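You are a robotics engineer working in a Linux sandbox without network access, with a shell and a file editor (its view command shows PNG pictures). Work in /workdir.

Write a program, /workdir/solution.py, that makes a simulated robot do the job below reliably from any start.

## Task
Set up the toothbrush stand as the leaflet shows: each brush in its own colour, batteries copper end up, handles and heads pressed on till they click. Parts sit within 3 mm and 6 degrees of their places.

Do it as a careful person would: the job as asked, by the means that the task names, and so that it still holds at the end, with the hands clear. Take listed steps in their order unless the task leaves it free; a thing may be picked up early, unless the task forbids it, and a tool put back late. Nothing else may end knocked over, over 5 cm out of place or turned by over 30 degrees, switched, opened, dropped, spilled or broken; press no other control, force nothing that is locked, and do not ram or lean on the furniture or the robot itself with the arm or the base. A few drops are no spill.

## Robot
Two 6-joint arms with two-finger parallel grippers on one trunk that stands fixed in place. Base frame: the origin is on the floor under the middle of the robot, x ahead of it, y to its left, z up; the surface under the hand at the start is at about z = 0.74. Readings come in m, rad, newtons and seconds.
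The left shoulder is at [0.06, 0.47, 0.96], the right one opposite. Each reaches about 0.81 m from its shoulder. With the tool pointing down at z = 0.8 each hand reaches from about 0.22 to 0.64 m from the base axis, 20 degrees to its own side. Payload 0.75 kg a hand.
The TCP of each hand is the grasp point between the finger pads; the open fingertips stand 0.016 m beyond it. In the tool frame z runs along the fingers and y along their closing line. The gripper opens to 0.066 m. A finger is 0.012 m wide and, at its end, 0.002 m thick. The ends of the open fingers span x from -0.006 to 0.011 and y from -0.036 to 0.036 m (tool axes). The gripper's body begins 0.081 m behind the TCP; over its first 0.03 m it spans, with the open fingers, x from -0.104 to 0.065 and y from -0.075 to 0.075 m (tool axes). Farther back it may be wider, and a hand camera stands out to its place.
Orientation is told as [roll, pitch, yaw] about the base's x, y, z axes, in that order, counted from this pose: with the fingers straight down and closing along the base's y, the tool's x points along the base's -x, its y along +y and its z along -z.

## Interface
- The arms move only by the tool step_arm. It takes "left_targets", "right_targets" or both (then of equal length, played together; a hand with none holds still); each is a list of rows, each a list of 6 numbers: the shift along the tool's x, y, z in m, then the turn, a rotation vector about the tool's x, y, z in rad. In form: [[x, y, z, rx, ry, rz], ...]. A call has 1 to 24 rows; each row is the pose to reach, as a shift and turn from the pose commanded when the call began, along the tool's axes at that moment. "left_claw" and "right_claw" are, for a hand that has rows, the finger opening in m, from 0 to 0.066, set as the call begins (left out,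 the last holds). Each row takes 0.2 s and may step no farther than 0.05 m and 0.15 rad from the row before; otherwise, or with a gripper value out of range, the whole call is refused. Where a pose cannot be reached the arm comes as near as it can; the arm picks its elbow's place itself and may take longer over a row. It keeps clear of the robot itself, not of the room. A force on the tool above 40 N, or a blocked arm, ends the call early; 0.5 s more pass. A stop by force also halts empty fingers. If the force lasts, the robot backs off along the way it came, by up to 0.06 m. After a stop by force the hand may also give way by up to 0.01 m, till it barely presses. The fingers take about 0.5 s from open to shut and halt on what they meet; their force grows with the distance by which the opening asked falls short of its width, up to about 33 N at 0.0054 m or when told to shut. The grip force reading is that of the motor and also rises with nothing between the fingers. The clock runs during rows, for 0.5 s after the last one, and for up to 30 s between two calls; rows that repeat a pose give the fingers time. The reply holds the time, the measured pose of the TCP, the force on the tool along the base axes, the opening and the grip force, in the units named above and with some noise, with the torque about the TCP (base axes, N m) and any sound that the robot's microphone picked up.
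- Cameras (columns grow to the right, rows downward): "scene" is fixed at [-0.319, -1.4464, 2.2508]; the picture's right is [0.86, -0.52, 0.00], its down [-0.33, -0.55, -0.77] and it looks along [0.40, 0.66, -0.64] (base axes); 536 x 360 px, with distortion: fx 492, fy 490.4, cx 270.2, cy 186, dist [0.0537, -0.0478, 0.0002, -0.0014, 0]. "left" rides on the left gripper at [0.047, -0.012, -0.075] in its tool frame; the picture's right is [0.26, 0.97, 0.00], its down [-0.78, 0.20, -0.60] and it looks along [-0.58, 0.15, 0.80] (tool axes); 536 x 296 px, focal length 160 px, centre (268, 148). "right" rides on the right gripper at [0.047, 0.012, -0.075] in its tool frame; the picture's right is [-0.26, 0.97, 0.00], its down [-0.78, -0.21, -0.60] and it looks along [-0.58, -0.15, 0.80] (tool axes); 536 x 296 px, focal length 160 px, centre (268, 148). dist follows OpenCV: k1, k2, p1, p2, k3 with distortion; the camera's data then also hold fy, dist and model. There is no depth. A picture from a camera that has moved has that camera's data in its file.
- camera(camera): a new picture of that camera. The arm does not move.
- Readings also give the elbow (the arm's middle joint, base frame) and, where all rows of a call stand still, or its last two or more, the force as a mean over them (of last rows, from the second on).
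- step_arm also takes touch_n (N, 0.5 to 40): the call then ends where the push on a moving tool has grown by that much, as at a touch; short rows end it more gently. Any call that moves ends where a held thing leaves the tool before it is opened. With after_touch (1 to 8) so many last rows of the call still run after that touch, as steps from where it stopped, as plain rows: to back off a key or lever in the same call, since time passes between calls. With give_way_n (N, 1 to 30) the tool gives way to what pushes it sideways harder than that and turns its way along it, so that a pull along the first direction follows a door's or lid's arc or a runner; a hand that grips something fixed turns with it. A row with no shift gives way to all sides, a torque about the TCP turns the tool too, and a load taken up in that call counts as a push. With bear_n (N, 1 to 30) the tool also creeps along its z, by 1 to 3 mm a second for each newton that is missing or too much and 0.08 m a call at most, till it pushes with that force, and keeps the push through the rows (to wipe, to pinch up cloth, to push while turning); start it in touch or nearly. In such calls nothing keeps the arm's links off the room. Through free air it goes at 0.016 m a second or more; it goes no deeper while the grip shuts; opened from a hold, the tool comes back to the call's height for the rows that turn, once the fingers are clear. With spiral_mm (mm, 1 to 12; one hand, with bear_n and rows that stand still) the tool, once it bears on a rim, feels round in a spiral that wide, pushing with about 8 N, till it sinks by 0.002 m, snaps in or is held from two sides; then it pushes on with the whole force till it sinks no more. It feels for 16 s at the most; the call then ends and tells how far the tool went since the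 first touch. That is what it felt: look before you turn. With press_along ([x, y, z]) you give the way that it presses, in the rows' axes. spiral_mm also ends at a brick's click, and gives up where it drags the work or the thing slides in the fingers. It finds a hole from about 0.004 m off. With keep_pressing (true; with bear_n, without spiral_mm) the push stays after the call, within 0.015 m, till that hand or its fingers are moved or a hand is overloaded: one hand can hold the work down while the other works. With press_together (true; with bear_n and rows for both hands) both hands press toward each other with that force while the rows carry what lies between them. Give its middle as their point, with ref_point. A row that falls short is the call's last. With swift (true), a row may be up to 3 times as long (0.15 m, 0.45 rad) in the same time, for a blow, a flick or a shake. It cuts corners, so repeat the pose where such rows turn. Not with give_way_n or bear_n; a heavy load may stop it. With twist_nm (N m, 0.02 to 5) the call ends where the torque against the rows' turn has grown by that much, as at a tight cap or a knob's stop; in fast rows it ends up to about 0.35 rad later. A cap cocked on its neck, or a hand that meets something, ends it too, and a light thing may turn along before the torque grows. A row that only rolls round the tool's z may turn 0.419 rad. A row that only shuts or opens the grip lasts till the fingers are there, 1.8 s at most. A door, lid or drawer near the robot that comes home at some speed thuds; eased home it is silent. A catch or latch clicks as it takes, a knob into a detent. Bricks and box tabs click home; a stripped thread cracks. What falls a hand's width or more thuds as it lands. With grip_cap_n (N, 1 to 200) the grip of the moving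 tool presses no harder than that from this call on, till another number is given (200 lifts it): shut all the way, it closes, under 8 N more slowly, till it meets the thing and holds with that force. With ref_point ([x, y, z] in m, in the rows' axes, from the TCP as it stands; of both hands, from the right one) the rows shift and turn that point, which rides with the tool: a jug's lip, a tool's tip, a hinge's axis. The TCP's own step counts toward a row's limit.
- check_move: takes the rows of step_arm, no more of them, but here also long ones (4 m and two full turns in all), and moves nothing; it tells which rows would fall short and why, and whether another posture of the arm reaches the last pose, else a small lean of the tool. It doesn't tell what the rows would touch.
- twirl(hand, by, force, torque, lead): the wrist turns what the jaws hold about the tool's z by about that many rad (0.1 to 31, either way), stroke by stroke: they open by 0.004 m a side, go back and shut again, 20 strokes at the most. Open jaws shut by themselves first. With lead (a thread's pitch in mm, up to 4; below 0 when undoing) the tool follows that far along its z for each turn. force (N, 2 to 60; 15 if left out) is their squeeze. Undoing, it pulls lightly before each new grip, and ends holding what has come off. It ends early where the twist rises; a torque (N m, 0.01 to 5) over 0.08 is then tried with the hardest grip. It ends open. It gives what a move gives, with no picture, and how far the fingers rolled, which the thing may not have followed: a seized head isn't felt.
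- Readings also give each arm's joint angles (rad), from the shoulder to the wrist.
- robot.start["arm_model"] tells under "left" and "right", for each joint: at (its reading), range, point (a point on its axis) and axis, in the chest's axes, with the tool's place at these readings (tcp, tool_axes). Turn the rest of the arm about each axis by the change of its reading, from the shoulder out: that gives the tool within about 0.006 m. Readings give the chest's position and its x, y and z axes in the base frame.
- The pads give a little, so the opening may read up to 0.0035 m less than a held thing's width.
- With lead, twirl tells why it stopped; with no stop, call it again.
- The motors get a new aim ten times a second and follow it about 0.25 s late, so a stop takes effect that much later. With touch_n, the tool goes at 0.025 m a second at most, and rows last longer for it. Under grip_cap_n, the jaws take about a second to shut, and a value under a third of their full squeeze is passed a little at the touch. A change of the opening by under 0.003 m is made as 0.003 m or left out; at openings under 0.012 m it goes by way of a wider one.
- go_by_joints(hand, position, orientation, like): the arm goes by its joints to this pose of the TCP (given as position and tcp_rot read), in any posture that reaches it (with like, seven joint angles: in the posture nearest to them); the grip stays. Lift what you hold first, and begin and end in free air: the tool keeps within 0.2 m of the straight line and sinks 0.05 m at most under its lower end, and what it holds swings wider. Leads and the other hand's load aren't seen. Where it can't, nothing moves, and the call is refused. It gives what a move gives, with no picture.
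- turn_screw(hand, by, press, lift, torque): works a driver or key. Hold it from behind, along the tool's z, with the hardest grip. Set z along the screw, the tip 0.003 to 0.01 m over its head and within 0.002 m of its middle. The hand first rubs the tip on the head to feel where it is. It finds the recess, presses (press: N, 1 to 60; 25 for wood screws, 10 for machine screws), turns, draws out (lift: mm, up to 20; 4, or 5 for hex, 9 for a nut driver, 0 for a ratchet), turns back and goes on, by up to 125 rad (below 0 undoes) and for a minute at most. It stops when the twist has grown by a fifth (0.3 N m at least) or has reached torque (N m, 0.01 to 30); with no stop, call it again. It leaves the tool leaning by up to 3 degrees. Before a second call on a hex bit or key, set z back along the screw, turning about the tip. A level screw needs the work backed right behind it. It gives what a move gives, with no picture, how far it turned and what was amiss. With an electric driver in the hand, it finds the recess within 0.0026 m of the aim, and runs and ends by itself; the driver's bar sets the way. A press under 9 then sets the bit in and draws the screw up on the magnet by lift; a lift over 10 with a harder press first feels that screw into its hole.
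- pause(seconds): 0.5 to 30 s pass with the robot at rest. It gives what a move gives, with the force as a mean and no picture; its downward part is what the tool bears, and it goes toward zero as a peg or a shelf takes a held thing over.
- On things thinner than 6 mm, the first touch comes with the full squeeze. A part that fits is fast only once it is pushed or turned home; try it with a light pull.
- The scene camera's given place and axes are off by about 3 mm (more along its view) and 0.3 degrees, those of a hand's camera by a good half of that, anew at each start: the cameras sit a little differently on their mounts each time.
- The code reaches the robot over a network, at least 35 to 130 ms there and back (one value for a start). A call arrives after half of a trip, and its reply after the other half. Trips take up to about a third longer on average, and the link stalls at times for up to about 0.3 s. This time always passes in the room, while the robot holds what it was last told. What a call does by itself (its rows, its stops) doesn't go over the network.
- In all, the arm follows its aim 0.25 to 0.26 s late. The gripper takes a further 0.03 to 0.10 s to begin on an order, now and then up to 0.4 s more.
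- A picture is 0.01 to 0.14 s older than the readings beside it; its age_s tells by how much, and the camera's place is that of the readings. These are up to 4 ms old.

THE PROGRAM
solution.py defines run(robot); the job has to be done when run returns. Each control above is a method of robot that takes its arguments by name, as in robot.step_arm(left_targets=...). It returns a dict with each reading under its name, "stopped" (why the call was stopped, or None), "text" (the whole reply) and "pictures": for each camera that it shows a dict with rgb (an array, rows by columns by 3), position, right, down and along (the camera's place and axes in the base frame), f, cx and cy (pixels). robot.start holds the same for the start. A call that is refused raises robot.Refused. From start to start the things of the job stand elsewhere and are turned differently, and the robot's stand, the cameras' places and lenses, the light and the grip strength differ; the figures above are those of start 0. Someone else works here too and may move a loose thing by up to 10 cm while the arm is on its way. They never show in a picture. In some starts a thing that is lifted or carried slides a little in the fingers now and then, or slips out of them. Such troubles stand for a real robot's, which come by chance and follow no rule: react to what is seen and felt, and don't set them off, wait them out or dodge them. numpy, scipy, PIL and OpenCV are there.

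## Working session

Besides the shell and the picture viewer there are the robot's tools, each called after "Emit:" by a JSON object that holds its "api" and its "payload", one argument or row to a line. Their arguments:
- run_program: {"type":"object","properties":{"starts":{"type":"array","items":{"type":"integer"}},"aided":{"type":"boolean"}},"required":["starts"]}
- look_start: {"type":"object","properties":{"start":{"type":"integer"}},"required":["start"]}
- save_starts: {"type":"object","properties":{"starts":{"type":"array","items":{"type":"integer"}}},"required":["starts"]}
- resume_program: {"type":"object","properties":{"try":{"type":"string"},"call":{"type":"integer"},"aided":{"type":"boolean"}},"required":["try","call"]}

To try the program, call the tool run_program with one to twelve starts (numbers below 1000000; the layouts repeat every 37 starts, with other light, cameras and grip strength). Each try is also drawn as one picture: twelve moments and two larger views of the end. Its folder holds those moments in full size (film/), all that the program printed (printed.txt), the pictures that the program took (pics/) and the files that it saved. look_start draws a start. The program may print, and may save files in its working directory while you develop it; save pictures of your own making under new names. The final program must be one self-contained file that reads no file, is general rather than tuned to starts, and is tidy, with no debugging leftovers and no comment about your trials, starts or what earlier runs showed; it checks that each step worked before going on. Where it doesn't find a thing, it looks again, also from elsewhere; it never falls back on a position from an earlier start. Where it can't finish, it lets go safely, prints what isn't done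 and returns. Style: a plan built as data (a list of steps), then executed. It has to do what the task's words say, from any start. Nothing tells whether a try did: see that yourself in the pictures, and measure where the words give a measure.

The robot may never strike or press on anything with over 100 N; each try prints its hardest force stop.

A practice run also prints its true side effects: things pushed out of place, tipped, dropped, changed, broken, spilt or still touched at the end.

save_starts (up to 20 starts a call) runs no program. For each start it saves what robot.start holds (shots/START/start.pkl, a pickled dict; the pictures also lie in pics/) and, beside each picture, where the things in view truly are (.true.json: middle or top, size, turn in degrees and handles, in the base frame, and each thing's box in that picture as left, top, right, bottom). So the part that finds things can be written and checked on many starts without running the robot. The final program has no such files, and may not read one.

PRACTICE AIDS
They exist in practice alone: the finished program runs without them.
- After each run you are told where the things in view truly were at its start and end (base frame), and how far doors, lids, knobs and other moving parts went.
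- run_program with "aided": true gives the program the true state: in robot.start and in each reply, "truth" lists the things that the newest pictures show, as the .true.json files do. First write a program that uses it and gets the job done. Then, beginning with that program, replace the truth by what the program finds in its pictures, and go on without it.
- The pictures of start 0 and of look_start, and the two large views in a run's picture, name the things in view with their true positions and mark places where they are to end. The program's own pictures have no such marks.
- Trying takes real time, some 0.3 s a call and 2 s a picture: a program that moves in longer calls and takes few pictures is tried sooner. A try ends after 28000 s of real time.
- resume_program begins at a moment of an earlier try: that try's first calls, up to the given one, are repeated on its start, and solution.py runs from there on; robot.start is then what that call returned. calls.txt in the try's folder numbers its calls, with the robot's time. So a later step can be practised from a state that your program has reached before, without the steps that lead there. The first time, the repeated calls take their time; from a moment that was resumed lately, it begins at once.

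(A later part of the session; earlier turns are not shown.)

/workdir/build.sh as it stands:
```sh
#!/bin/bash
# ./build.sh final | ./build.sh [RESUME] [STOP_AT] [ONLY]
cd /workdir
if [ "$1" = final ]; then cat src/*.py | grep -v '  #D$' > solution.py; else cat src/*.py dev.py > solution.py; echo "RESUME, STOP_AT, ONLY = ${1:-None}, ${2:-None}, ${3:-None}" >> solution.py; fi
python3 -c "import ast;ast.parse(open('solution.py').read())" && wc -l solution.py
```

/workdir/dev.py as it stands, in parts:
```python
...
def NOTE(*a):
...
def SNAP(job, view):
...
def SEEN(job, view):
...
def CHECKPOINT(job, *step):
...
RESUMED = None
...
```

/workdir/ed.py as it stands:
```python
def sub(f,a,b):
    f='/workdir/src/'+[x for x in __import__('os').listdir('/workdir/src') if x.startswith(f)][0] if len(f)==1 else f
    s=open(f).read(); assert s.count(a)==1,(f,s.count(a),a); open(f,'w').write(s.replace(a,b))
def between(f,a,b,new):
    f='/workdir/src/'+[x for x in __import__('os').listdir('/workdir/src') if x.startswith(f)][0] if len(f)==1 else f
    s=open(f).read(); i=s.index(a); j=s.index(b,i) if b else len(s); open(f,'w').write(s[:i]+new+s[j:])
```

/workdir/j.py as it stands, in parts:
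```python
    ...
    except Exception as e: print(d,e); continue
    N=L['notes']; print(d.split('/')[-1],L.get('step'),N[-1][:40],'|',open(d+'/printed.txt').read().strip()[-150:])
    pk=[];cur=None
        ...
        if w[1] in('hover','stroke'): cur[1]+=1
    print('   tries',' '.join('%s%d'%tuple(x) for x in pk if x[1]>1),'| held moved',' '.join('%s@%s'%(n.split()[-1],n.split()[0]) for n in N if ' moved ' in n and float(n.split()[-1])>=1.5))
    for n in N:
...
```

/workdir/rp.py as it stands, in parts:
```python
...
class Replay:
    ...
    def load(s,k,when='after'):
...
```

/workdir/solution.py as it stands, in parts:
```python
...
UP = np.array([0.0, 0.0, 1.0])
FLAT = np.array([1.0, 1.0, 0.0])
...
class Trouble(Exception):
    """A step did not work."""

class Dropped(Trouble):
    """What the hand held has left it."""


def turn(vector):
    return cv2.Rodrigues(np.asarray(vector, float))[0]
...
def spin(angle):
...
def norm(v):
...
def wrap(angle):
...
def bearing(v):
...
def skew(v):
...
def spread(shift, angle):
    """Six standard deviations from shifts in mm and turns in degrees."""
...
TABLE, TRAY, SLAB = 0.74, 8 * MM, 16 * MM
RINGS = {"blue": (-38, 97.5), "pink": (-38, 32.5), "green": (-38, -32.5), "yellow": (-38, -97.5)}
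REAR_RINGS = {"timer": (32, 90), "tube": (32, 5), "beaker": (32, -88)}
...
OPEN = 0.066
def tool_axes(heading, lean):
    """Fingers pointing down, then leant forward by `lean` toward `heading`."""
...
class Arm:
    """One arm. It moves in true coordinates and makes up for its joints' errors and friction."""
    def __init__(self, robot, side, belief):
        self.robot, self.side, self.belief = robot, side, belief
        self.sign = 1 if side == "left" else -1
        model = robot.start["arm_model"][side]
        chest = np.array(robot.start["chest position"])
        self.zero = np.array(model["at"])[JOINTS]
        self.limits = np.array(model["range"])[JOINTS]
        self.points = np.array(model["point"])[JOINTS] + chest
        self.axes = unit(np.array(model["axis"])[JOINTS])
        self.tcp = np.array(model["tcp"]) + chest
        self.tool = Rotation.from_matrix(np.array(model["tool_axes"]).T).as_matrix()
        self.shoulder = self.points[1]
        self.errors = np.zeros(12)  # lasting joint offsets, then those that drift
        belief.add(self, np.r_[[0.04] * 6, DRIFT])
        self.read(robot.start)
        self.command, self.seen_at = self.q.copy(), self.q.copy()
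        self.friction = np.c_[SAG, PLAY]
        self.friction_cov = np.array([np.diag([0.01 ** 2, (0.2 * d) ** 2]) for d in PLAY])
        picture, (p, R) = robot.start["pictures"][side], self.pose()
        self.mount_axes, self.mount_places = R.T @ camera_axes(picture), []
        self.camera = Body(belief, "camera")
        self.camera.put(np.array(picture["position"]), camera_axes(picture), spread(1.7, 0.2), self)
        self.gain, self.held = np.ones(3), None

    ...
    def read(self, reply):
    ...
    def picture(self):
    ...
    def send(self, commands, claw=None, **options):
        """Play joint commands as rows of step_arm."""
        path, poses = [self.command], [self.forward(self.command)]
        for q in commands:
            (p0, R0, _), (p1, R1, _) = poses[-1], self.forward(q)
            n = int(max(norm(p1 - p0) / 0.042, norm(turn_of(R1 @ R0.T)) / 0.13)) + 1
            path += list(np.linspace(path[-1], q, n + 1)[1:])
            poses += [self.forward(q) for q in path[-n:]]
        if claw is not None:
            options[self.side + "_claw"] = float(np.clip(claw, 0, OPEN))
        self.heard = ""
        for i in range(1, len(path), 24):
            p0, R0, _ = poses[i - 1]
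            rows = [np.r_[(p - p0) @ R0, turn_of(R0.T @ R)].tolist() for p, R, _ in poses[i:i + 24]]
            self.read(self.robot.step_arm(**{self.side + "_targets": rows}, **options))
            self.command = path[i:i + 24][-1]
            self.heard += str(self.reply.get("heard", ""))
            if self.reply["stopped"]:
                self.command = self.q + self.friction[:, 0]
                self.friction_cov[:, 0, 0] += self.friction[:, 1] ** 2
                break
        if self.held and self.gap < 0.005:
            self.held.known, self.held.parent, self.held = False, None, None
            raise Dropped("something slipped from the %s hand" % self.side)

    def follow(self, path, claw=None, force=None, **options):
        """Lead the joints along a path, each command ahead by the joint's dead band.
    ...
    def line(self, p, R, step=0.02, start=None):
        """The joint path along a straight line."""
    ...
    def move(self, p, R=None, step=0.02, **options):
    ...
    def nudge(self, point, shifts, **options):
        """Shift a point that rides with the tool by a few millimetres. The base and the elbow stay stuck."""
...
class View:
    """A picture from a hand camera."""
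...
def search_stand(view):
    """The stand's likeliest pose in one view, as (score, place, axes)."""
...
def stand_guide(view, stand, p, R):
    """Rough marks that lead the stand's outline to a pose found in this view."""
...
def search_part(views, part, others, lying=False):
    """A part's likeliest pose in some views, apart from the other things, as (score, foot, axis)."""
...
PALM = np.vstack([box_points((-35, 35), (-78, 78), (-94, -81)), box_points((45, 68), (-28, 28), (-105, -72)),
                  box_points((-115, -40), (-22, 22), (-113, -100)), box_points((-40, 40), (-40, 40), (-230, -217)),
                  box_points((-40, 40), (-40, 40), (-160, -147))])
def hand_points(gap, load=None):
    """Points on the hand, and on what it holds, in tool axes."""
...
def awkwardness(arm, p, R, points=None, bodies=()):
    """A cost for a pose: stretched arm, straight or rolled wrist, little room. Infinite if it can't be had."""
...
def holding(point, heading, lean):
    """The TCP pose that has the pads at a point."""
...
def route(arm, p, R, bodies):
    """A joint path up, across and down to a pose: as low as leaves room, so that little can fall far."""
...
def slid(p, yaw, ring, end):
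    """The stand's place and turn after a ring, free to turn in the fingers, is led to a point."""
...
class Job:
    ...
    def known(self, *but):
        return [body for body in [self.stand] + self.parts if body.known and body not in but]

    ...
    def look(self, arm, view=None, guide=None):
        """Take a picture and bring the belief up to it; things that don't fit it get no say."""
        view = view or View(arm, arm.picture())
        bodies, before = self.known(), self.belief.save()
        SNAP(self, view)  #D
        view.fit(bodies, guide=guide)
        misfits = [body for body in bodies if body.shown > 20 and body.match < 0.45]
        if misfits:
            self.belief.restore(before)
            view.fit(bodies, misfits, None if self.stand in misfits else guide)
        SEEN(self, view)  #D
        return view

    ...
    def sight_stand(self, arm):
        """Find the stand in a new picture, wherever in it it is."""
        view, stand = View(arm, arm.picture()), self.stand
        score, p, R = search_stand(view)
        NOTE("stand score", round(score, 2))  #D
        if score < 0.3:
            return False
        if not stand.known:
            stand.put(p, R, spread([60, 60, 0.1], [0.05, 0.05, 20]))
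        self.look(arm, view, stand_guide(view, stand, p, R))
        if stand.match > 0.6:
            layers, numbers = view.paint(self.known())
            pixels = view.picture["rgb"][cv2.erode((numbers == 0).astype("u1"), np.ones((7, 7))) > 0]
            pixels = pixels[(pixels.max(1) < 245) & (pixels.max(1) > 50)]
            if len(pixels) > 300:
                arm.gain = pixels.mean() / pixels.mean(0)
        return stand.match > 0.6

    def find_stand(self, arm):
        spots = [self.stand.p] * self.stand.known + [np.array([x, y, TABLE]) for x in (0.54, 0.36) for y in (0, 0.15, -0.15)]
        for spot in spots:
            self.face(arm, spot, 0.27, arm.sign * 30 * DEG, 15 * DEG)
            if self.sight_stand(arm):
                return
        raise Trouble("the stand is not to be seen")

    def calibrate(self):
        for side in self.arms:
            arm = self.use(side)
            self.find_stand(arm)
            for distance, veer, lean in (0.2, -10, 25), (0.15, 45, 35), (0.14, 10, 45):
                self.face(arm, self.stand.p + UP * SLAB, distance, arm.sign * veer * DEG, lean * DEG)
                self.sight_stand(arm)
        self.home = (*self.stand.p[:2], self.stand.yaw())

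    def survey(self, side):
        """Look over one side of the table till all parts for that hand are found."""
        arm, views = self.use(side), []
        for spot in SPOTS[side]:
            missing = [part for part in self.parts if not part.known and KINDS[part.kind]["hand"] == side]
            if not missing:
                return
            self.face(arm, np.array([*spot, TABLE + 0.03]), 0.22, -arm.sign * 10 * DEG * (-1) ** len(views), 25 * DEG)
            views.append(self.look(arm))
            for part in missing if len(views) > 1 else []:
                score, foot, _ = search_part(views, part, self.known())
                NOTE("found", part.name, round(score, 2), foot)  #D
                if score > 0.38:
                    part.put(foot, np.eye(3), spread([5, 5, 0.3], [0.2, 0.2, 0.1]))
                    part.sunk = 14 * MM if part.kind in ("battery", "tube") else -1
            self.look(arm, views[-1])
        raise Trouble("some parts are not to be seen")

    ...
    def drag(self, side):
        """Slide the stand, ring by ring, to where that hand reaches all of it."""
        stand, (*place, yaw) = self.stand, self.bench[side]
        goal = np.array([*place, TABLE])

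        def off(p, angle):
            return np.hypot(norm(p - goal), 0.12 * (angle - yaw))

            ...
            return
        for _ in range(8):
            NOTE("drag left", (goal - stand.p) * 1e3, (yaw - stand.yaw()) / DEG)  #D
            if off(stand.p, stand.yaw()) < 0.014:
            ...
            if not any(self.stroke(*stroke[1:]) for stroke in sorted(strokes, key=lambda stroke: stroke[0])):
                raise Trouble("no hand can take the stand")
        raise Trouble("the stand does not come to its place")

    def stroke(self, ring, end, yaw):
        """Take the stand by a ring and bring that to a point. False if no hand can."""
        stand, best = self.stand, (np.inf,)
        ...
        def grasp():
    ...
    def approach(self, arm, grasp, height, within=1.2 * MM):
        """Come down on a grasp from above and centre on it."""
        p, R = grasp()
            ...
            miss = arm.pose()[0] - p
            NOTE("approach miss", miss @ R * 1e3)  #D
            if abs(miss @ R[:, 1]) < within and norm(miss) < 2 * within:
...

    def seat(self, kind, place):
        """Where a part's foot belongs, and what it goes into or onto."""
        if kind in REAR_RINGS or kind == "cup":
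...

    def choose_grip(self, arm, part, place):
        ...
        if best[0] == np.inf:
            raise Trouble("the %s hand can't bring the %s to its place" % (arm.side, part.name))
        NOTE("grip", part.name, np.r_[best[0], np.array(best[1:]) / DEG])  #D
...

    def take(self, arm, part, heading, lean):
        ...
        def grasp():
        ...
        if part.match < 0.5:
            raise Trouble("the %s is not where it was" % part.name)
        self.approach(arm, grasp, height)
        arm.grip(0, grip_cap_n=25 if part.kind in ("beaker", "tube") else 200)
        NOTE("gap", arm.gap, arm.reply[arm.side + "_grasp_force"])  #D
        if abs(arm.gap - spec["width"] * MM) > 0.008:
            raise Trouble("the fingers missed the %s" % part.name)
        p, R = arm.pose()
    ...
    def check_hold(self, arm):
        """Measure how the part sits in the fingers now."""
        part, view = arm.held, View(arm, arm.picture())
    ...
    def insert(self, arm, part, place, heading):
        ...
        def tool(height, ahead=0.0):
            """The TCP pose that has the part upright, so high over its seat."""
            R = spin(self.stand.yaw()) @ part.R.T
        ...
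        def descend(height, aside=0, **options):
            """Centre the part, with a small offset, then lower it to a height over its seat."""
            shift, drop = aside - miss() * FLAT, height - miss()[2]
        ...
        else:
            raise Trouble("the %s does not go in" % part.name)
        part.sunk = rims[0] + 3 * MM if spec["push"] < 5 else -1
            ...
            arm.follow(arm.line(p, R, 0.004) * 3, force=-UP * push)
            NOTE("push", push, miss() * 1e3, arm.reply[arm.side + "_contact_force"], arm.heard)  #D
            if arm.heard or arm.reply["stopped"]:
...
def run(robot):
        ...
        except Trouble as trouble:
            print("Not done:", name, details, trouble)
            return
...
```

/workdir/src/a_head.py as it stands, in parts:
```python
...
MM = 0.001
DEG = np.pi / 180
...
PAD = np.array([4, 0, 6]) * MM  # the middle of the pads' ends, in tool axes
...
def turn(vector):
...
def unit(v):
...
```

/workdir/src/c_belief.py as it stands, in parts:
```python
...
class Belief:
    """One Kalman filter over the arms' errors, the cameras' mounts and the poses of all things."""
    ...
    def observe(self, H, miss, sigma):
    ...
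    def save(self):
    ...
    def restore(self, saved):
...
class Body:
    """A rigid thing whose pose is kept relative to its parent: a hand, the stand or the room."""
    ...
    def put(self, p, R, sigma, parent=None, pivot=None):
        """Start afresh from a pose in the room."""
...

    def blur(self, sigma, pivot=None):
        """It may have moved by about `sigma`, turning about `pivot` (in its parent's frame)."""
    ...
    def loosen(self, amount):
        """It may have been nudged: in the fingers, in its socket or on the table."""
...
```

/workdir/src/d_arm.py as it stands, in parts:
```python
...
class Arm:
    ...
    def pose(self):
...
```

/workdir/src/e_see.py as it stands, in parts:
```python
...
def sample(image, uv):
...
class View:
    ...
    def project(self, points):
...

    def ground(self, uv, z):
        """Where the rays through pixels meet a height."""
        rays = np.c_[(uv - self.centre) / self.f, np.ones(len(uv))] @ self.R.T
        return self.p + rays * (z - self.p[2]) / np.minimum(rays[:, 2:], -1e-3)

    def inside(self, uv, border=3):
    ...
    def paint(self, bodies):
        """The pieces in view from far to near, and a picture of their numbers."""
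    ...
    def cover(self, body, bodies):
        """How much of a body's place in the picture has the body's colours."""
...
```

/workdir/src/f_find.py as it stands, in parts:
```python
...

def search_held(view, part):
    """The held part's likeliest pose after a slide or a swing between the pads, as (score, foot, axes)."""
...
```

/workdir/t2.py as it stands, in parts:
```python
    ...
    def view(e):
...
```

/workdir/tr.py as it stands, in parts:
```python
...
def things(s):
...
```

View /workdir/v/a.png

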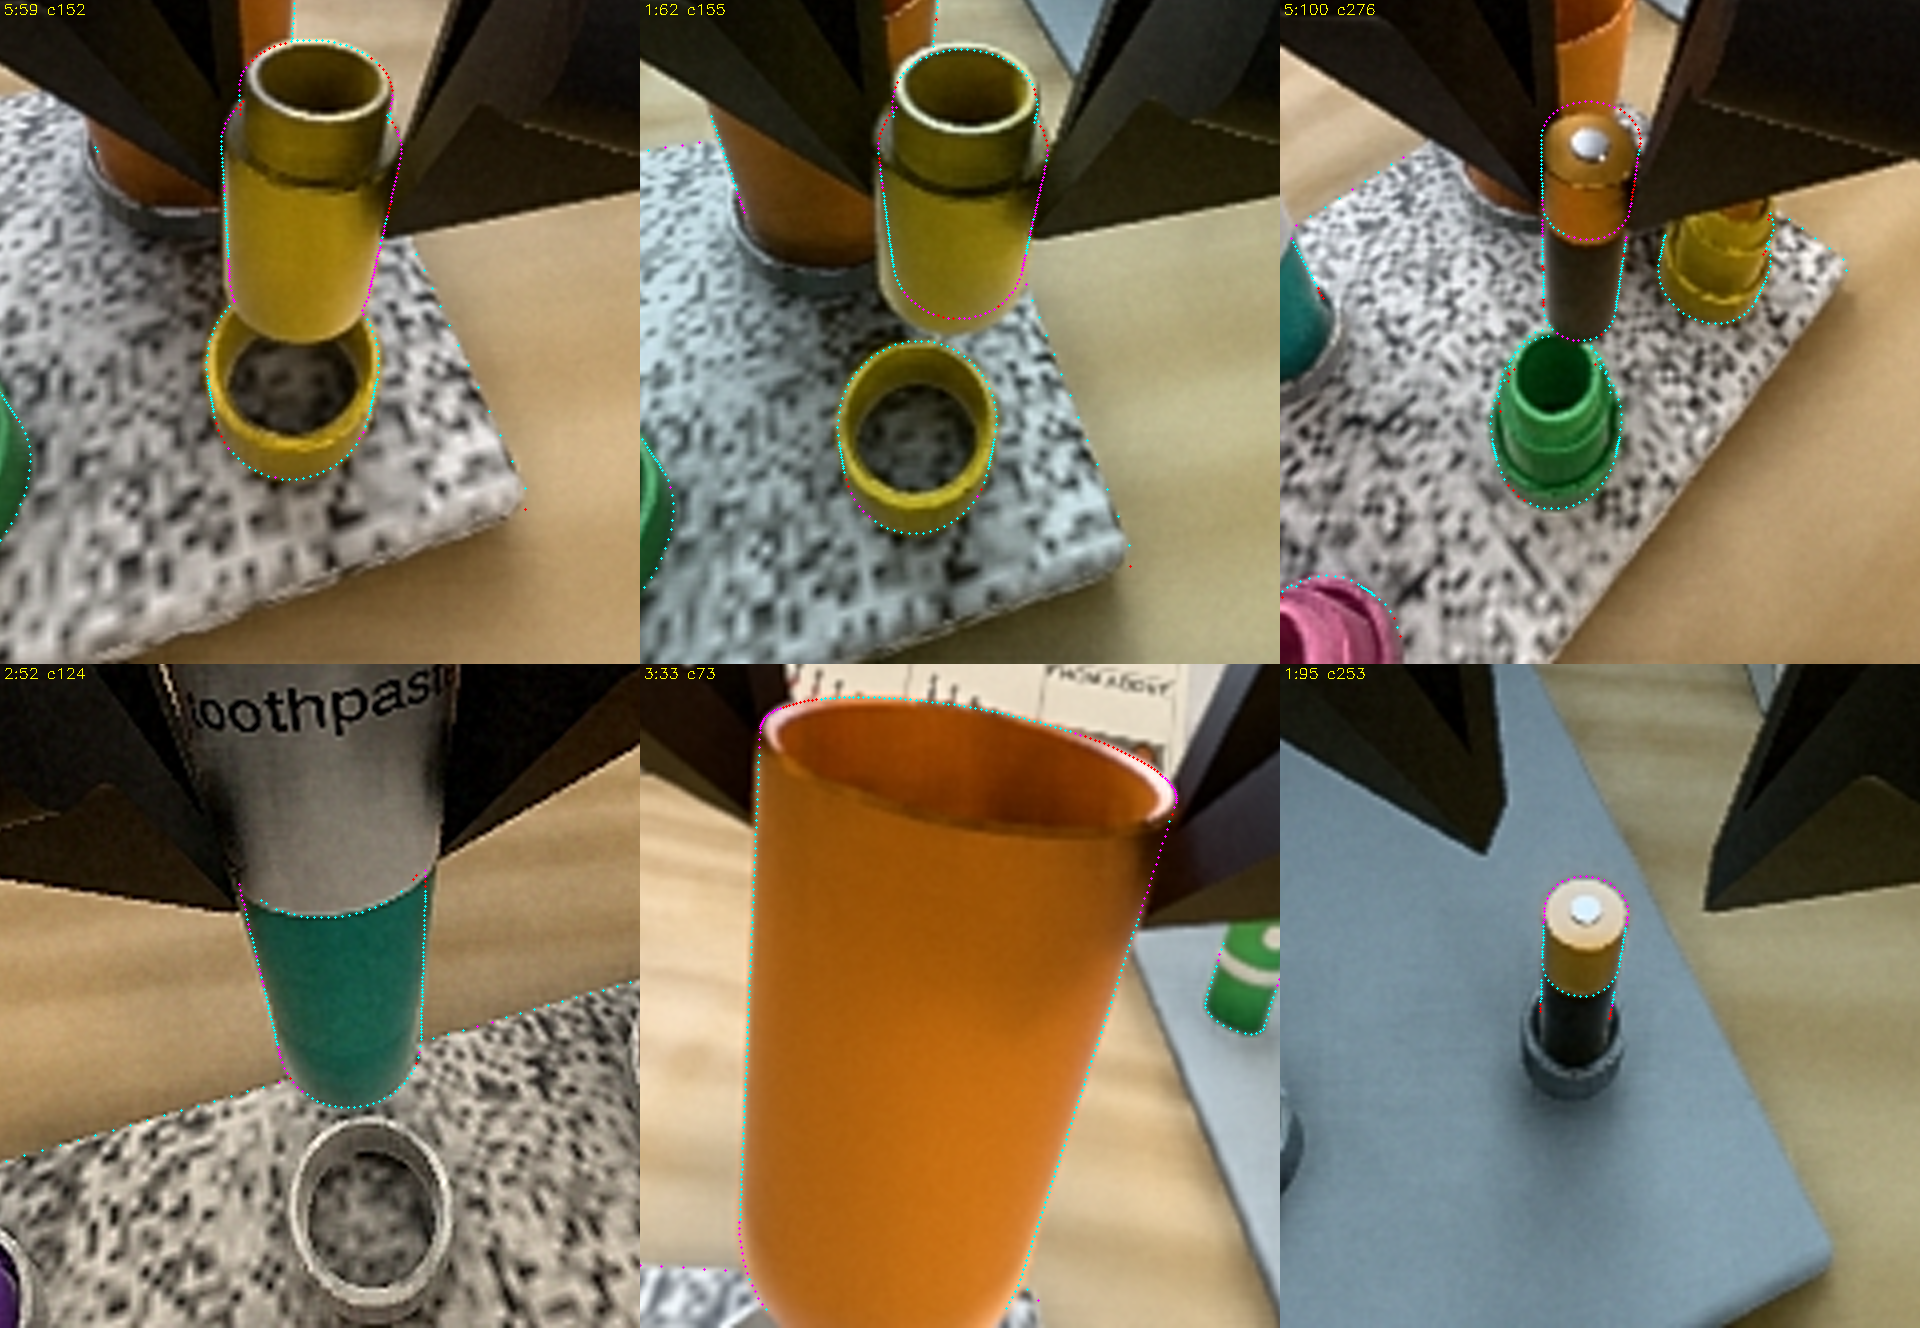

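```bash
cd /workdir; python3 - <<'E'
from ed import *
between('f','def search_held(',None,'''class Imprint:
    """How a held part looked. It rides with the camera, so any change there is a slip in the fingers."""

    def __init__(self, view, part):
        layers, numbers, _ = view.paint([part])
        own = np.isin(numbers, [k for k, layer in enumerate(layers) if layer[0] is part]).astype("u1")
        uv = np.argwhere(cv2.dilate(own, np.ones((5, 5))))[:, ::-1]
        uv, (foot, axes) = uv[::len(uv) // 2500 + 1], part.pose()
        eye, rays = (view.p - foot) @ axes, view.rays(uv) @ axes
        a, b = (rays[:, :2] ** 2).sum(1), -rays[:, :2] @ eye[:2]
        to_wall = (b - np.sqrt(np.maximum(b * b - a * (eye[:2] @ eye[:2] - part.radius ** 2), 0))) / a
        points = eye + rays * np.maximum(to_wall, (part.height - eye[2]) / rays[:, 2])[:, None]
        free = points[:, 2] > part.sunk
        self.part, self.points, self.values = part, points[free], sample(view.relief(), uv[None, free])[0]

    def slip(self, view):
        """The slide along its axis and the swing between the pads that best explain a view, and the pose then."""
        (foot, axes), (p, R) = self.part.pose(), view.arm.pose()
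        pivot, relief, slides, best = p + R @ PAD, view.relief(), np.arange(-8, 20, 0.5) * MM, (-np.inf,)
        for swing in np.arange(-30, 31) * DEG:
            T = turn(R[:, 1] * swing)
            feet = pivot + (foot - pivot - np.outer(slides, axes[:, 2])) @ T.T
            values = sample(relief, view.project(feet[:, None] + self.points @ (T @ axes).T))
            scores = unit(values - values.mean(1, keepdims=True)) @ unit(self.values - self.values.mean())
            scores -= 0.1 * (np.tanh(abs(slides) / (4 * MM)) + np.tanh(abs(swing) / (4 * DEG)))
            k = scores.argmax()
            best = max(best, (scores[k], slides[k], swing, feet[k], T @ axes), key=lambda story: story[0])
        return best
''')
sub('e','''    def ground(self, uv, z):
        """Where the rays through pixels meet a height."""
        rays = np.c_[(uv - self.centre) / self.f, np.ones(len(uv))] @ self.R.T
        return self.p + rays * (z - self.p[2]) / np.minimum(rays[:, 2:], -1e-3)
''','''    def rays(self, uv):
        return np.c_[(uv - self.centre) / self.f, np.ones(len(uv))] @ self.R.T

    def relief(self):
        """How strong an edge each pixel lies on, whatever the light."""
        shade = np.log(self.rgb + 0.05)
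        return np.sqrt(np.hypot(cv2.Sobel(shade, -1, 1, 0), cv2.Sobel(shade, -1, 0, 1)).max(2))
''')
E
grep -n "ground(" src/*.py *.py | head -3
cat > h1.py <<'E'
"slips of held parts since the first check: h1.py RUN"
from rp import *
for d in sorted(glob.glob('/workdir/runs/%s*'%sys.argv[1])):
    R=Replay(d.split('/')[-1]); N=R.L['notes']; out=[]; first=None; sc=[]
    for n in N:
        w=n.split()
        if w[1]=='==': first=None; name=' '.join(w[3:])[:12]
        if w[1] in('held','hover'):
            k=[i for i,sn in enumerate(R.L['snaps']) if sn['call']<=int(w[0])][-1]
            v=R.load(k); part=v.arm.held
            if first is None: first=(Imprint(v,part),part.p,part.R)
            else:
                part.p,part.R=first[1:]; b=first[0].slip(v); sc.append(b[0])
                if abs(b[1])>.0006 or abs(b[2])>.018 or b[0]<.25: out.append('%s k%d %.2f(%.1f,%.0f)'%(name,k,b[0],b[1]*1e3,b[2]/DEG))
    print(d.split('/')[-1],len(sc),np.percentile(sc,[0,10,50]).round(2),'; '.join(out))
E
time python3 h1.py 018
```

```text
solution.py:501:    def ground(self, uv, z):
018_start1 36 [0.43 0.61 0.83] 
018_start2 47 [0.5  0.67 0.81] tube None k55 0.68(0.0,4); tube None k57 0.67(0.5,6); tube None k59 0.68(0.5,7); tube None k60 0.68(1.0,7)
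018_start3 22 [0.42 0.57 0.81] battery gree k105 0.42(1.5,-7); battery gree k106 0.51(1.0,0)
018_start4 18 [0.32 0.36 0.69] timer None k49 0.64(0.0,4); timer None k51 0.59(0.0,6); timer None k52 0.59(0.0,6); timer None k54 0.49(0.0,9); timer None k56 0.44(-0.5,9); timer None k58 0.37(-0.5,11); timer None k59 0.36(-0.5,11); timer None k61 0.35(-3.0,0); timer None k63 0.32(-3.5,0)
018_start5 37 [0.57 0.68 0.83] cup green k67 0.76(4.0,0); cup green k68 0.74(4.0,0); battery gree k100 0.61(1.5,0); battery gree k101 0.59(1.5,-1); battery pink k109 0.69(1.0,-1); battery pink k110 0.68(1.0,-1)
018_start6 16 [0.64 0.7  0.8 ] 
real	0m45.391s
user	0m44.515s
sys	0m3.678s
```

```bash
cd /workdir; cp src/h_job.py old/h_job_018.py; python3 - <<'E'
from ed import *
sub('f','''        self.part, self.points, self.values = part, points[free], sample(view.relief(), uv[None, free])[0]
''','''        self.points, self.values = points[free], sample(view.relief(), uv[None, free])[0]
        self.p, self.R, self.slipped = part.p, part.R, np.zeros(2)
''')
between('f','    def slip(self, view):',None,'''    def follow(self, view, part):
        """Slide the part along its axis and swing it between the pads till it is as a new view has it."""
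        (p, R), relief, slides, best = view.arm.pose(), view.relief(), np.arange(-8, 20, 0.5), (-np.inf,)
        for swing in range(-30, 31):
            T = R @ turn([0, swing * DEG, 0])
            feet = p + R @ PAD + (self.p - PAD - np.outer(slides * MM, self.R[:, 2])) @ T.T
            values = sample(relief, view.project(feet[:, None] + self.points @ (T @ self.R).T))
            scores = unit(values - values.mean(1, keepdims=True)) @ unit(self.values - self.values.mean())
            scores -= 0.1 * (np.tanh(abs(slides) / 4) + np.tanh(abs(swing) / 4))
            k = scores.argmax()
            best = max(best, (scores[k], (slides[k], swing), feet[k], T @ self.R), key=lambda story: story[0])
        NOTE("slip", best[0], *best[1])  #D
        if norm(best[1] - self.slipped) > 0.9:
            self.slipped = np.array(best[1])
            slide, swing = 0.4 + 0.15 * abs(self.slipped)
            part.put(*best[2:], spread([0.5, 0.2, slide], [0.3, swing, 0.3]), view.arm, PAD)
        part.loosen(0.3)
''')
sub('d','''            self.held.known, self.held.parent, self.held = False, None, None
            raise Dropped("something slipped from the %s hand" % self.side)''','''            part, self.held = self.held, None
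            part.lose()
            raise Trouble("the %s slipped from the fingers" % part.name)''')
sub('d','''        self.heard = ""
''','')
sub('d','self.gain, self.held = np.ones(3), None','self.gain, self.held, self.imprint, self.heard = np.ones(3), None, None, ""')
sub('a','''class Dropped(Trouble):
    """What the hand held has left it."""


''','')
sub('c','''    def blur(self, sigma''','''    def lose(self):
        """It is not where it was; that place is kept as a hint."""
        (self.p, self.R), self.parent, self.known, self.sunk = self.pose(), None, False, -1.0

    def blur(self, sigma''')
E
cat > src/h_job.py <<'E'


# ---------------------------------------------------------------- seating a part

# For each kind: the hand; how far its heading may veer from the part's; the height of the pads on the part
# and its width there; the liked lean; whether its front must face as the stand's does; the heights over its
# seat at which it can catch; the height at which it is let go; and the pushes that seat it.
LIGHT, CLICK = (3,), (4, 8, 12, 16, 20, 24)
KINDS = {
    "timer": dict(hand="left", veer=105, grip=78, width=30, lean=20, faced=False, rims=[8], low=0, pushes=LIGHT),
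    "tube": dict(hand="right", veer=0, grip=52, width=30, lean=35, faced=True, rims=[8], low=0, pushes=LIGHT),
    "beaker": dict(hand="left", veer=105, grip=70, width=56, lean=20, faced=False, rims=[8], low=0, pushes=LIGHT),
    "cup": dict(hand="left", veer=105, grip=30, width=25, lean=12, faced=False, rims=[15], low=0, pushes=LIGHT),
    "battery": dict(hand="left", veer=105, grip=45, width=14, lean=12, faced=False, rims=[40], low=7, pushes=(1,)),
    "handle": dict(hand="right", veer=45, grip=45, width=25, lean=5, faced=True, rims=[20, 10], low=0, pushes=CLICK),
    "head": dict(hand="right", veer=0, grip=15, width=14, lean=5, faced=True, rims=[18.5], low=0, pushes=CLICK),
}


def grip_height(part, lean):
    """The more the hand leans, the lower it takes a part, so that the camera still shows its foot."""
    return min(KINDS[part.kind]["grip"] * MM, (0.047 - 0.7 * part.radius) / max(np.sin(lean), 0.1))


class Seating:
    """Brings the part in a hand into its seat, by sight and by gentle trial."""

    def __init__(self, job, arm, place, heading):
        self.job, self.arm, self.part, self.place, self.heading = job, arm, arm.held, place, heading
        self.spec, self.base = KINDS[self.part.kind], job.seat(self.part.kind, place)[1]
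        self.rims = np.array(self.spec["rims"]) * MM

    def seat(self):
        return self.job.seat(self.part.kind, self.place)[0]

    def miss(self):
        return self.part.pose()[0] - self.seat()

    def tool(self, height, ahead=0.0):
        """The TCP pose that has the part upright, so high over its seat."""
        yaw = self.job.stand.yaw()
        R = spin(yaw) @ self.part.R.T
        if not self.spec["faced"]:
            R = spin(yaw + self.heading + np.pi / 2 - bearing(R[:, 1])) @ R
        return self.seat() + UP * height + np.cross(R[:, 1], UP) * ahead - R @ self.part.p, R

    def hover(self):
        """Come to just over the rim, with a look at the hold and the stand on the way."""
        job, arm, rim = self.job, self.arm, self.rims[0]
        job.travel(arm, *self.tool(rim + 0.035, 0.01))
        job.check_hold(arm)
        if job.stand.shown > 30 and job.stand.match < 0.3:
            job.stand.lose()
            raise Trouble("the stand is not where it was")
        arm.move(*self.tool(rim + 0.016), 0.01)
        arm.move(*self.tool(rim + 0.008), 0.003)
        self.descend(rim + 0.004)

    def descend(self, height, aside=0, **options):
        """Centre the part, with a small offset, then lower it to a height over its seat."""
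        shift, drop = aside - self.miss() * FLAT, height - self.miss()[2]
        shifts = shift + np.outer(np.linspace(0, drop, int(abs(drop) / (1.5 * MM)) + 2), UP)
        self.arm.nudge(self.part.pose()[0], np.vstack([shifts[:1], shifts]), **options)

    def catch(self, first, aside):
        """Lower the part past its rims, from the first on. The rim on which it came to rest, if any."""
        for rim in self.rims[self.rims <= first]:
            self.descend(max(rim - 0.009, 0) if rim == self.rims[-1] else rim - 0.006, aside, force=np.zeros(3))
            NOTE("down", self.miss() * 1e3, aside * 1e3)  #D
            if self.miss()[2] > rim - 3.5 * MM:
                return rim
        return None

    def back_off(self, rim):
        """Learn the height from the touch on a rim, and lift the part off it."""
        part = self.part
        part.loosen(0.5)
        twist = part.twist() - self.base.twist()
        rise = (twist[:3] - skew(part.pose()[0]) @ twist[3:])[2:]
        self.job.belief.observe(rise, [rim - 0.5 * MM - self.miss()[2]], [1 * MM])
        self.arm.nudge(part.pose()[0], [UP * (rim + 0.004 - self.miss()[2])] * 2)

    def press(self):
        """Push the part home. True if it clicked or, having no catch, went all the way."""
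        arm, low = self.arm, self.spec["low"] * MM
        p, R = arm.pose()
        p = p + UP * (low - self.miss()[2])
        arm.move(p, R, 0.004, force=np.zeros(3))
        for push in self.spec["pushes"]:
            if "snap" not in arm.heard and not arm.reply["stopped"]:
                arm.follow(arm.line(p, R, 0.004) * 3, force=-UP * push)
                NOTE("push", push, self.miss() * 1e3, arm.reply[arm.side + "_contact_force"], arm.heard)  #D
        arm.grip(0)
        return "snap" in arm.heard if self.spec["pushes"] is CLICK else self.miss()[2] < low + 3.5 * MM

    def run(self):
        arm, rim, fresh = self.arm, None, 0
        arm.heard = ""
        for attempt in range(15):
            if rim is None or attempt - fresh == 3 or abs(self.part.pose()[1][2, :2]).max() > 4 * DEG:
                self.hover()
                rim, fresh = self.rims[0], attempt
            self.job.check_hold(arm)
            NOTE("hover", self.miss() * 1e3, self.part.match)  #D
            rim = self.catch(rim, spin(2.4 * attempt)[:, 0] * 0.7 * MM * max(0, attempt - 2) ** 0.5)
            self.job.stand.loosen(0.5)
            if rim is not None:
                self.back_off(rim)
            elif self.press():
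                return
            else:
                arm.move(arm.pose()[0] + UP * (self.rims[0] + 0.008 - self.miss()[2]), step=0.005)
        raise Trouble("the %s does not go in" % self.part.name)


# ---------------------------------------------------------------- the job

# For each hand: where it looks for its parts, and where it may put one down.
SPOTS = {"left": [(0.56, 0.38), (0.68, 0.38), (0.56, 0.52), (0.56, 0.24), (0.38, 0.4), (0.35, 0.15), (0.6, 0.08)],
         "right": [(0.45, -0.28), (0.58, -0.28), (0.5, -0.42), (0.5, -0.14), (0.3, -0.35), (0.35, -0.1), (0.62, -0.08)]}
SHELVES = {"left": [(0.36, 0.3), (0.36, 0.38), (0.3, 0.3), (0.42, 0.1)],
           "right": [(0.31, -0.24), (0.31, -0.32), (0.3, -0.18), (0.44, -0.06)]}


class Job:
    def __init__(self, robot):
        self.belief = Belief()
        self.arms = {side: Arm(robot, side, self.belief) for side in ("left", "right")}
        self.stand = Body(self.belief, "stand")
        self.parts = [Body(self.belief, kind) for kind in ("beaker", "timer", "tube")]
        self.parts += [Body(self.belief, kind, colour) for kind in ("handle", "cup", "head") for colour in RINGS]
        self.parts += [Body(self.belief, "battery") for _ in RINGS]
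        self.seated, self.benches, self.bench = {}, {"left": (0.32, 0.04, 3 * DEG)}, "left"

    def known(self, *but):
        return [body for body in [self.stand] + self.parts if body.known and body not in but]

    # ---- moving and looking

    def travel(self, arm, p, R, claw=None):
        arm.follow(route(arm, p, R, self.known(arm.held)), None if arm.held else claw)

    def park(self, side):
        arm = self.arms[side]
        p = np.array([0.3, 0.45 * arm.sign, 1.0])
        if norm(arm.pose()[0] - p) > 0.06:
            self.travel(arm, p, tool_axes(0, 0), OPEN)

    def use(self, side):
        self.park("left" if side == "right" else "right")
        return self.arms[side]

    def look(self, arm, view=None, guide=None):
        """Take a picture and bring the belief up to it; things that don't fit it get no say."""
        view = view or View(arm, arm.picture())
        bodies, before = self.known(), self.belief.save()
        SNAP(self, view)  #D
        view.fit(bodies, guide=guide)
        misfits = [body for body in bodies if body.shown > 20 and body.match < (0.3 if body is arm.held else 0.42)]
        if misfits:
            self.belief.restore(before)
            view.fit(bodies, misfits, None if self.stand in misfits else guide)
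        SEEN(self, view)  #D
        return view

    def expect(self, arm, body):
        """Look, and make sure that a thing is where it is believed to be."""
        view = self.look(arm)
        NOTE("expect", body.name, body.match, view.cover(body, self.known()))  #D
        if body.match < 0.33 or view.cover(body, self.known()) < 0.2:
            body.lose()
            raise Trouble("the %s is not where it was" % body.name)

    def face(self, arm, point, distance, veer=0.0, lean=20 * DEG):
        """Bring the camera to where it shows a point below the fingers. False if it can't get there."""
        best, points = (np.inf,), hand_points(OPEN, arm.held)
        for heading in bearing(point - arm.shoulder) + veer + np.arange(-60, 61, 15) * DEG:
            for tilt in np.arange(0, 61, 10) * DEG:
                R = tool_axes(heading, tilt)
                p = point - R @ np.array([0.032 - 0.2 * distance, 0, distance])
                cost = (wrap(heading - bearing(point - arm.shoulder) - veer) / 0.4) ** 2 + ((tilt - lean) / 0.3) ** 2
                if cost < best[0]:
                    cost += awkwardness(arm, p, R, points, self.known(arm.held))
                    best = min(best, (cost, p, R), key=lambda choice: choice[0])
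        if best[0] < np.inf:
            self.travel(arm, *best[1:], OPEN)
        return best[0] < np.inf

    # ---- finding things

    def sight_stand(self, arm):
        """Find the stand in a new picture, wherever in it it is."""
        view, stand = View(arm, arm.picture()), self.stand
        score, p, R = search_stand(view)
        NOTE("stand score", round(score, 2))  #D
        if score < 0.3:
            return False
        fresh = not stand.known
        if fresh:
            stand.put(p, R, spread([60, 60, 0.1], [0.05, 0.05, 20]))
        self.look(arm, view, stand_guide(view, stand, p, R))
        if stand.match > 0.55:
            slab = cv2.erode((view.paint(self.known())[1] == 0).astype("u1"), np.ones((7, 7)))
            pixels = view.picture["rgb"][slab > 0]
            pixels = pixels[(pixels.max(1) < 245) & (pixels.max(1) > 50)]
            if len(pixels) > 300:
                arm.gain = pixels.mean() / pixels.mean(0)
        elif fresh:
            stand.lose()
        return stand.match > 0.55

    def find_stand(self, arm):
        spots = [self.stand.p] * 2 * bool(self.stand.p.any())
        spots += [np.array([x, y, TABLE]) for x in (0.54, 0.36) for y in (0, 0.15, -0.15)]
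        for k, spot in enumerate(spots):
            if self.face(arm, spot, 0.27, arm.sign * (30 - 30 * (k % 2)) * DEG, 15 * DEG) and self.sight_stand(arm):
                return
        raise Trouble("the stand is not to be seen")

    def calibrate(self, side):
        """Look at the stand from several sides, which shows how the arm and its camera are off."""
        arm = self.use(side)
        self.find_stand(arm)
        for distance, veer, lean in (0.2, -10, 25), (0.15, 45, 35), (0.14, 10, 45):
            if self.face(arm, self.stand.p + UP * SLAB, distance, arm.sign * veer * DEG, lean * DEG):
                self.sight_stand(arm)

    def survey(self, side):
        """Look over one side of the table till all parts for that hand are found."""
        arm, views = self.use(side), []
        missing = [part for part in self.parts if not part.known and KINDS[part.kind]["hand"] == side]
        for spot in SPOTS[side]:
            if self.face(arm, np.array([*spot, TABLE + 0.03]), 0.22, -arm.sign * 10 * DEG * (-1) ** len(views), 25 * DEG):
                views.append(self.look(arm))
            for part in missing if len(views) > 1 else []:
                score, foot, _ = search_part(views, part, self.known())
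                NOTE("found", part.name, round(score, 2), foot)  #D
                if score > 0.38:
                    part.put(foot, np.eye(3), spread([5, 5, 0.3], [0.2, 0.2, 0.1]))
                    part.sunk = 14 * MM if part.kind in ("battery", "tube") else -1
            self.look(arm, views[-1])
            missing = [part for part in missing if not part.known]
            if not missing:
                return
        raise Trouble("not to be seen: " + ", ".join(part.name for part in missing))

    def read_rows(self):
        """The parts on a board face the same way as its rows; the stand must keep clear of its near corner."""
        rows = [np.array([part.p for part in self.parts if part.kind == kind]) for kind in ("handle", "head")]
        along = np.linalg.svd(np.vstack([row - row.mean(0) for row in rows]))[2][0]
        for part in self.parts:
            if KINDS[part.kind]["faced"]:
                part.R = spin(bearing(along * np.sign(along[1])) - np.pi / 2)
        x, y, _ = rows[1][rows[1][:, 1].argmax()] + np.array([-48, 34, 0]) * MM
        self.benches["right"] = (0.32, max(y + 0.16 - 0.4 * (x - 0.32), -0.02), 20 * DEG)

    def locate(self, arm, part):
        """Look for a lost part, first where it was and then round about."""
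        views, hint = [], part.p * FLAT + UP * (TABLE + 0.02)
        offsets = [(0, 0), (0, 0), (-0.1, 0), (0, 0.14), (0, -0.14), (0.1, 0)]
        for k, offset in enumerate(offsets):
            if self.face(arm, hint + [*offset, 0], 0.2, 35 * DEG * (-1) ** k, 15 * DEG):
                views.append(self.look(arm))
            if len(views) > 1:
                score, foot, axis = search_part(views, part, self.known())
                NOTE("located", part.name, round(score, 2), foot, search_part(views, part, self.known(), True))  #D
                if score > 0.45:
                    part.put(foot, spin(part.yaw()), spread([5, 5, 4], [0.2, 0.2, 0.1]))
                    self.look(arm, views[-1])
                    return
        raise Trouble("the %s is not to be seen" % part.name)

    # ---- moving the stand

    def astray(self, p, yaw):
        """How far a pose of the stand is from its bench."""
        *place, wanted = self.benches[self.bench]
        return np.hypot(norm(p[:2] - place), 0.12 * (yaw - wanted))

    def drag(self, side):
        """Slide the stand, ring by ring, to where that hand reaches all of it."""
        stand, self.bench, (*place, yaw) = self.stand, side, self.benches[side]
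        for count in range(9):
            NOTE("drag left", (place - stand.p[:2]) * 1e3, (yaw - stand.yaw()) / DEG)  #D
            if self.astray(stand.p, stand.yaw()) < 0.014 + 0.004 * abs(count - 2):
                return
            strokes = []
            for at in RINGS.values():
                ring = np.array([*at, 31]) * MM
                start, end = stand.p + stand.R @ ring, np.array([*place, TABLE]) + spin(yaw) @ ring
                end = start + (end - start) * min(1, 0.14 / norm(end - start))
                after = slid(stand.p, stand.yaw(), ring, end)
                strokes.append((self.astray(*after) + 0.1 * abs(after[1] - yaw), ring, end, after[1]))
            if not any(self.stroke(*stroke[1:]) for stroke in sorted(strokes, key=lambda stroke: stroke[0])):
                raise Trouble("no hand can take the stand")
        raise Trouble("the stand does not come to its place")

    def stroke(self, ring, end, yaw):
        """Take the stand by a ring and bring that to a point. False if no hand can."""
        stand, best = self.stand, (np.inf,)
        others = [body for body in self.known(stand)
                  if not (body.parent and body.height <= 0.05 and norm((body.p - ring) * FLAT) < 9 * MM)]
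        ends = (stand.p + stand.R @ ring, hand_points(0.046), others), (end - [0.012, 0, 0.012], PALM, [])
        for arm in self.arms.values():
            for lean in np.array([5, 15, 25, 35, 45, 58]) * DEG:
                for heading in np.arange(-90, 91, 15) * DEG:
                    cost = ((lean - 0.15) / 0.5) ** 2 + (arm.pose()[0][1] * arm.sign > 0.3)
                    for point, points, bodies in ends:
                        cost += awkwardness(arm, *holding(point, heading, lean), points, bodies) if cost < best[0] else 0
                    best = min(best, (cost, arm, heading, lean), key=lambda choice: choice[0])
        if best[0] > 8:
            return False
        _, arm, heading, lean = best
        NOTE("stroke", best[0], arm.side, ring * 1e3, heading / DEG, lean / DEG, "expect", yaw / DEG)  #D
        self.use(arm.side)
        self.approach(arm, stand, lambda: holding(stand.p + stand.R @ ring, heading, lean), 0.046, 0.04, 2 * MM)
        arm.grip(0, grip_cap_n=200)
        p, R = holding(end, heading, lean)
        if arm.gap > 0.02:
            arm.move(p, R, 0.008, force=unit((p - arm.pose()[0]) * FLAT) * 4)
        NOTE("dragged", arm.gap, (arm.pose()[0] - p) * 1e3)  #D
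        arm.grip(0.046)
        p, R = arm.pose()
        foot = (p + R @ PAD - spin(yaw) @ ring) * FLAT + UP * TABLE
        stand.put(foot, spin(yaw), spread([5, 5, 0.1], [0.05, 0.05, 15]), pivot=p)
        arm.move(p + UP * 0.08)
        if not self.sight_stand(arm):
            self.find_stand(arm)
        return True

    # ---- taking and placing

    def approach(self, arm, body, grasp, opening, height, within=1.2 * MM):
        """Come down on a grasp from above and centre on it."""
        p, R = grasp()
        self.travel(arm, p + UP * height, R, opening)
        body.loosen(1)
        self.expect(arm, body)
        p, R = grasp()
        if norm((arm.pose()[0] - p) * FLAT) > 2.5 * MM:
            arm.move(p + UP * height * 0.9, R)
        arm.move(p + UP * 2 * MM, R, 0.012)
        for _ in range(3):
            self.expect(arm, body)
            p, R = grasp()
            miss = arm.pose()[0] - p
            NOTE("approach miss", miss @ R * 1e3)  #D
            if abs(miss @ R[:, 1]) < within and norm(miss) < 2 * within:
                break
            arm.nudge(p, [-miss] * 2)

    def seat(self, kind, place):
        """Where a part's foot belongs, and what it goes into or onto."""
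        if kind in REAR_RINGS or kind == "cup":
            at = RINGS[place] if kind == "cup" else REAR_RINGS[kind]
            return self.stand.p + self.stand.R @ (np.array([*at, 0]) * MM + UP * SLAB), self.stand
        below, height = {"battery": ("cup", 3), "handle": ("cup", 33), "head": ("handle", 85.5)}[kind]
        base = self.seated[below, place]
        p, R = base.pose()
        return p + R[:, 2] * height * MM, base

    def choose_grip(self, arm, part, place):
        """The hand's headings for taking and for placing, and its lean."""
        spec, (seat, base) = KINDS[part.kind], self.seat(part.kind, place)
        points = hand_points(spec["width"] * MM + 0.016)
        ends = ((part.p, part.yaw()), (seat + UP * spec["rims"][0] * MM / 2, self.stand.yaw()))
        headings = np.arange(-spec["veer"], spec["veer"] + 1, 15) * DEG
        others, best = self.known(part, base, self.stand), (np.inf,)
        for lean in np.arange(0, 61, 5) * DEG:
            cost, grip = ((lean / DEG - spec["lean"]) / 12) ** 2, UP * grip_height(part, lean)
            if cost < best[0]:
                here, there = (np.array([awkwardness(arm, *holding(foot + grip, yaw + heading, lean), points, others)
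                                         for heading in headings]) for foot, yaw in ends)
                i, j = [np.argmin(here + there)] * 2 if spec["faced"] else (here.argmin(), there.argmin())
                best = min(best, (cost + here[i] + there[j], headings[i], headings[j], lean))
        if best[0] == np.inf:
            raise Trouble("the %s hand can't bring the %s to its place" % (arm.side, part.name))
        NOTE("grip", part.name, np.r_[best[0], np.array(best[1:]) / DEG])  #D
        return best[1:]

    def take(self, arm, part, heading, lean):
        grip, heading = grip_height(part, lean), heading + part.yaw()
        self.approach(arm, part, lambda: holding(part.p + UP * grip, heading, lean),
                      KINDS[part.kind]["width"] * MM + 0.02, part.height - grip + 0.028)
        self.lift(arm, part, part.p + UP * grip)

    def lift(self, arm, part, point):
        """Shut the fingers on a point of the part's axis and raise it a little."""
        arm.grip(0, grip_cap_n=25 if part.kind in REAR_RINGS else 200)
        NOTE("gap", arm.gap, arm.reply[arm.side + "_grasp_force"])  #D
        if abs(arm.gap - KINDS[part.kind]["width"] * MM) > 0.008:
            part.lose()
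            raise Trouble("the fingers missed the %s" % part.name)
        (p, R), axis = arm.pose(), part.R[:, 2]
        axes = turn(np.cross(axis, unit(axis - R[:, 1] * (axis @ R[:, 1])))) @ part.R
        part.put(part.p - R[:, 1] * ((point - p) @ R[:, 1]), axes, spread([1, 0.2, 1], [0.4, 2, 0.4]), arm, PAD)
        arm.held = part
        arm.imprint, part.sunk = Imprint(self.look(arm), part), -1
        arm.move(p + UP * 0.028, step=0.01)
        part.loosen(0.7)
        arm.imprint = Imprint(self.check_hold(arm), part)

    def check_hold(self, arm):
        """Measure how the part sits in the fingers now."""
        view = View(arm, arm.picture())
        arm.imprint.follow(view, arm.held)
        self.look(arm, view)
        NOTE("held", arm.held.p * 1e3, np.arctan2(-arm.held.R[0, 2], -arm.held.R[2, 2]) / DEG, arm.held.match)  #D
        return view

    def release(self, arm, foot, sigma, parent=None):
        """Let go of a part that stands upright, and lift the fingers off it or, at a stretch, draw them back."""
        part, arm.held = arm.held, None
        arm.grip(arm.gap + 0.016)
        part.put(foot, spin(part.yaw()), sigma, parent)
        p, R = arm.pose()
        above = p * FLAT + UP * (foot[2] + part.height + 0.03)
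        if norm(above - 0.2 * R[:, 2] - arm.shoulder) > 0.575:
            above = p + UP * 0.012 - np.cross(R[:, 1], UP) * 0.04
        arm.move(above, step=0.012)

    def set_down(self, arm):
        """Stand the held part on a free spot of the table."""
        part, best = arm.held, (np.inf,)
        points, others = hand_points(arm.gap + 0.016, part), self.known(part)
        for spot in SHELVES[arm.side]:
            for yaw in np.arange(-180, 180, 15) * DEG:
                R = spin(yaw) @ part.R.T
                p = np.array([*spot, TABLE]) - R @ part.p
                cost = awkwardness(arm, p, R, points, others) + KINDS[part.kind]["faced"] * yaw ** 2
                best = min(best, (cost, np.array([*spot, TABLE]), yaw), key=lambda choice: choice[0])
        if best[0] == np.inf:
            raise Trouble("there is no room to put the %s down" % part.name)
        _, foot, yaw = best

        def tool(height):
            R = spin(yaw) @ part.R.T
            return foot + UP * height - R @ part.p, R

        self.travel(arm, *tool(0.04))
        self.check_hold(arm)
        arm.move(*tool(0.012), 0.01)
        arm.move(*tool(-0.002), 0.003, force=-UP * 2)
        self.release(arm, part.pose()[0] * FLAT + UP * TABLE, spread([2, 2, 0.3], [0.2, 0.2, 2]))

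    def fit(self, kind, place):
        """Take a part, seat it, and see that it is there."""
        arm = self.use(KINDS[kind]["hand"])
        part = min((part for part in self.parts if part.kind == kind and part.colour in (None, place)
                    and part.parent is None), key=lambda part: (part.known, part.p[1]))
        if not part.known:
            self.locate(arm, part)
        taking, placing, lean = self.choose_grip(arm, part, place)
        self.take(arm, part, taking, lean)
        Seating(self, arm, place, placing).run()
        part.sunk = -1 if KINDS[kind]["pushes"] is CLICK else (KINDS[kind]["rims"][0] + 3) * MM
        self.release(arm, self.seat(kind, place)[0], spread([0.7, 0.7, 1], [0.5, 0.5, 2]), self.stand)
        self.expect(arm, part)
        self.seated[kind, place] = part
        NOTE("placed", part.name, part.p * 1e3, part.match)  #D

    # ---- after a trouble

    def free_hands(self):
        """Put down what a hand holds, and raise the open fingers clear of things."""
        for arm in self.arms.values():
            if arm.held:
                self.set_down(arm)
            p = arm.pose()[0]
            if p[2] < TABLE + 0.13:
                arm.grip(max(arm.gap + 0.012, 0.035))
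                arm.move(p * FLAT + UP * (TABLE + 0.13))

    def recover(self):
        self.free_hands()
        if not self.stand.known:
            self.find_stand(self.use(self.bench))
        if self.seated and self.astray(self.stand.p, self.stand.yaw()) > 0.045:
            self.drag(self.bench)


PLAN = ([("calibrate", "left"), ("calibrate", "right"), ("survey", "right"), ("read_rows",), ("survey", "left"),
         ("drag", "left")]
        + [("fit", kind, None) for kind in ("beaker", "timer", "tube")]
        + [("fit", kind, colour) for kind in ("cup", "battery") for colour in reversed(RINGS)]
        + [("drag", "right")]
        + [("fit", kind, colour) for kind in ("handle", "head") for colour in RINGS]
        + [("park", "right"), ("park", "left")])
TRIES = 4


def run(robot):
    job = Job(robot)
    job = RESUMED or job  #D
    for k, (name, *details) in enumerate(PLAN):
        CHECKPOINT(job, name, *details)  #D
        for attempt in range(TRIES):
            try:
                if attempt:
                    job.recover()
                getattr(job, name)(*details)
                break
            except (Trouble, robot.Refused) as trouble:
                NOTE("TROUBLE", trouble)  #D
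                print("Trouble in", name, *details, "-", trouble)
        else:
            print("Not done:", PLAN[k:])
            return
E
sed -i 's/^        self.known = .*//' src/c_belief.py
python3 - <<'E'
from ed import *
sub('h','''        return [body for body in [self.stand] + self.parts if body.known and body not in but]''','''        return [body for body in [self.stand] + self.parts if body.known and body not in but]''')
sub('/workdir/j.py',"""'| held moved',' '.join('%s@%s'%(n.split()[-1],n.split()[0]) for n in N if ' moved ' in n and float(n.split()[-1])>=1.5))""","""'| slips',' '.join('%s,%s@%s'%(*n.split()[-2:],n.split()[0]) for n in dict((tuple(n.split()[-2:]),n) for n in N[::-1] if n.split()[1:2]==['slip'] and np.hypot(*map(float,n.split()[-2:]))>1.9).values())[:200])""")
between('/workdir/j.py','    last={}',None,'')
sub('/workdir/j.py',"""open(d+'/printed.txt').read().strip()[-150:]""","""'NOT DONE' if 'Not done' in open(d+'/printed.txt').read() else ''""")
sub('/workdir/j.py',"        w=n.split()\n","        w=n.split()+['','']\n")
E
./build.sh; python3 -m pyflakes solution.py 2>/dev/null | head
```

```text
1463 solution.py
```

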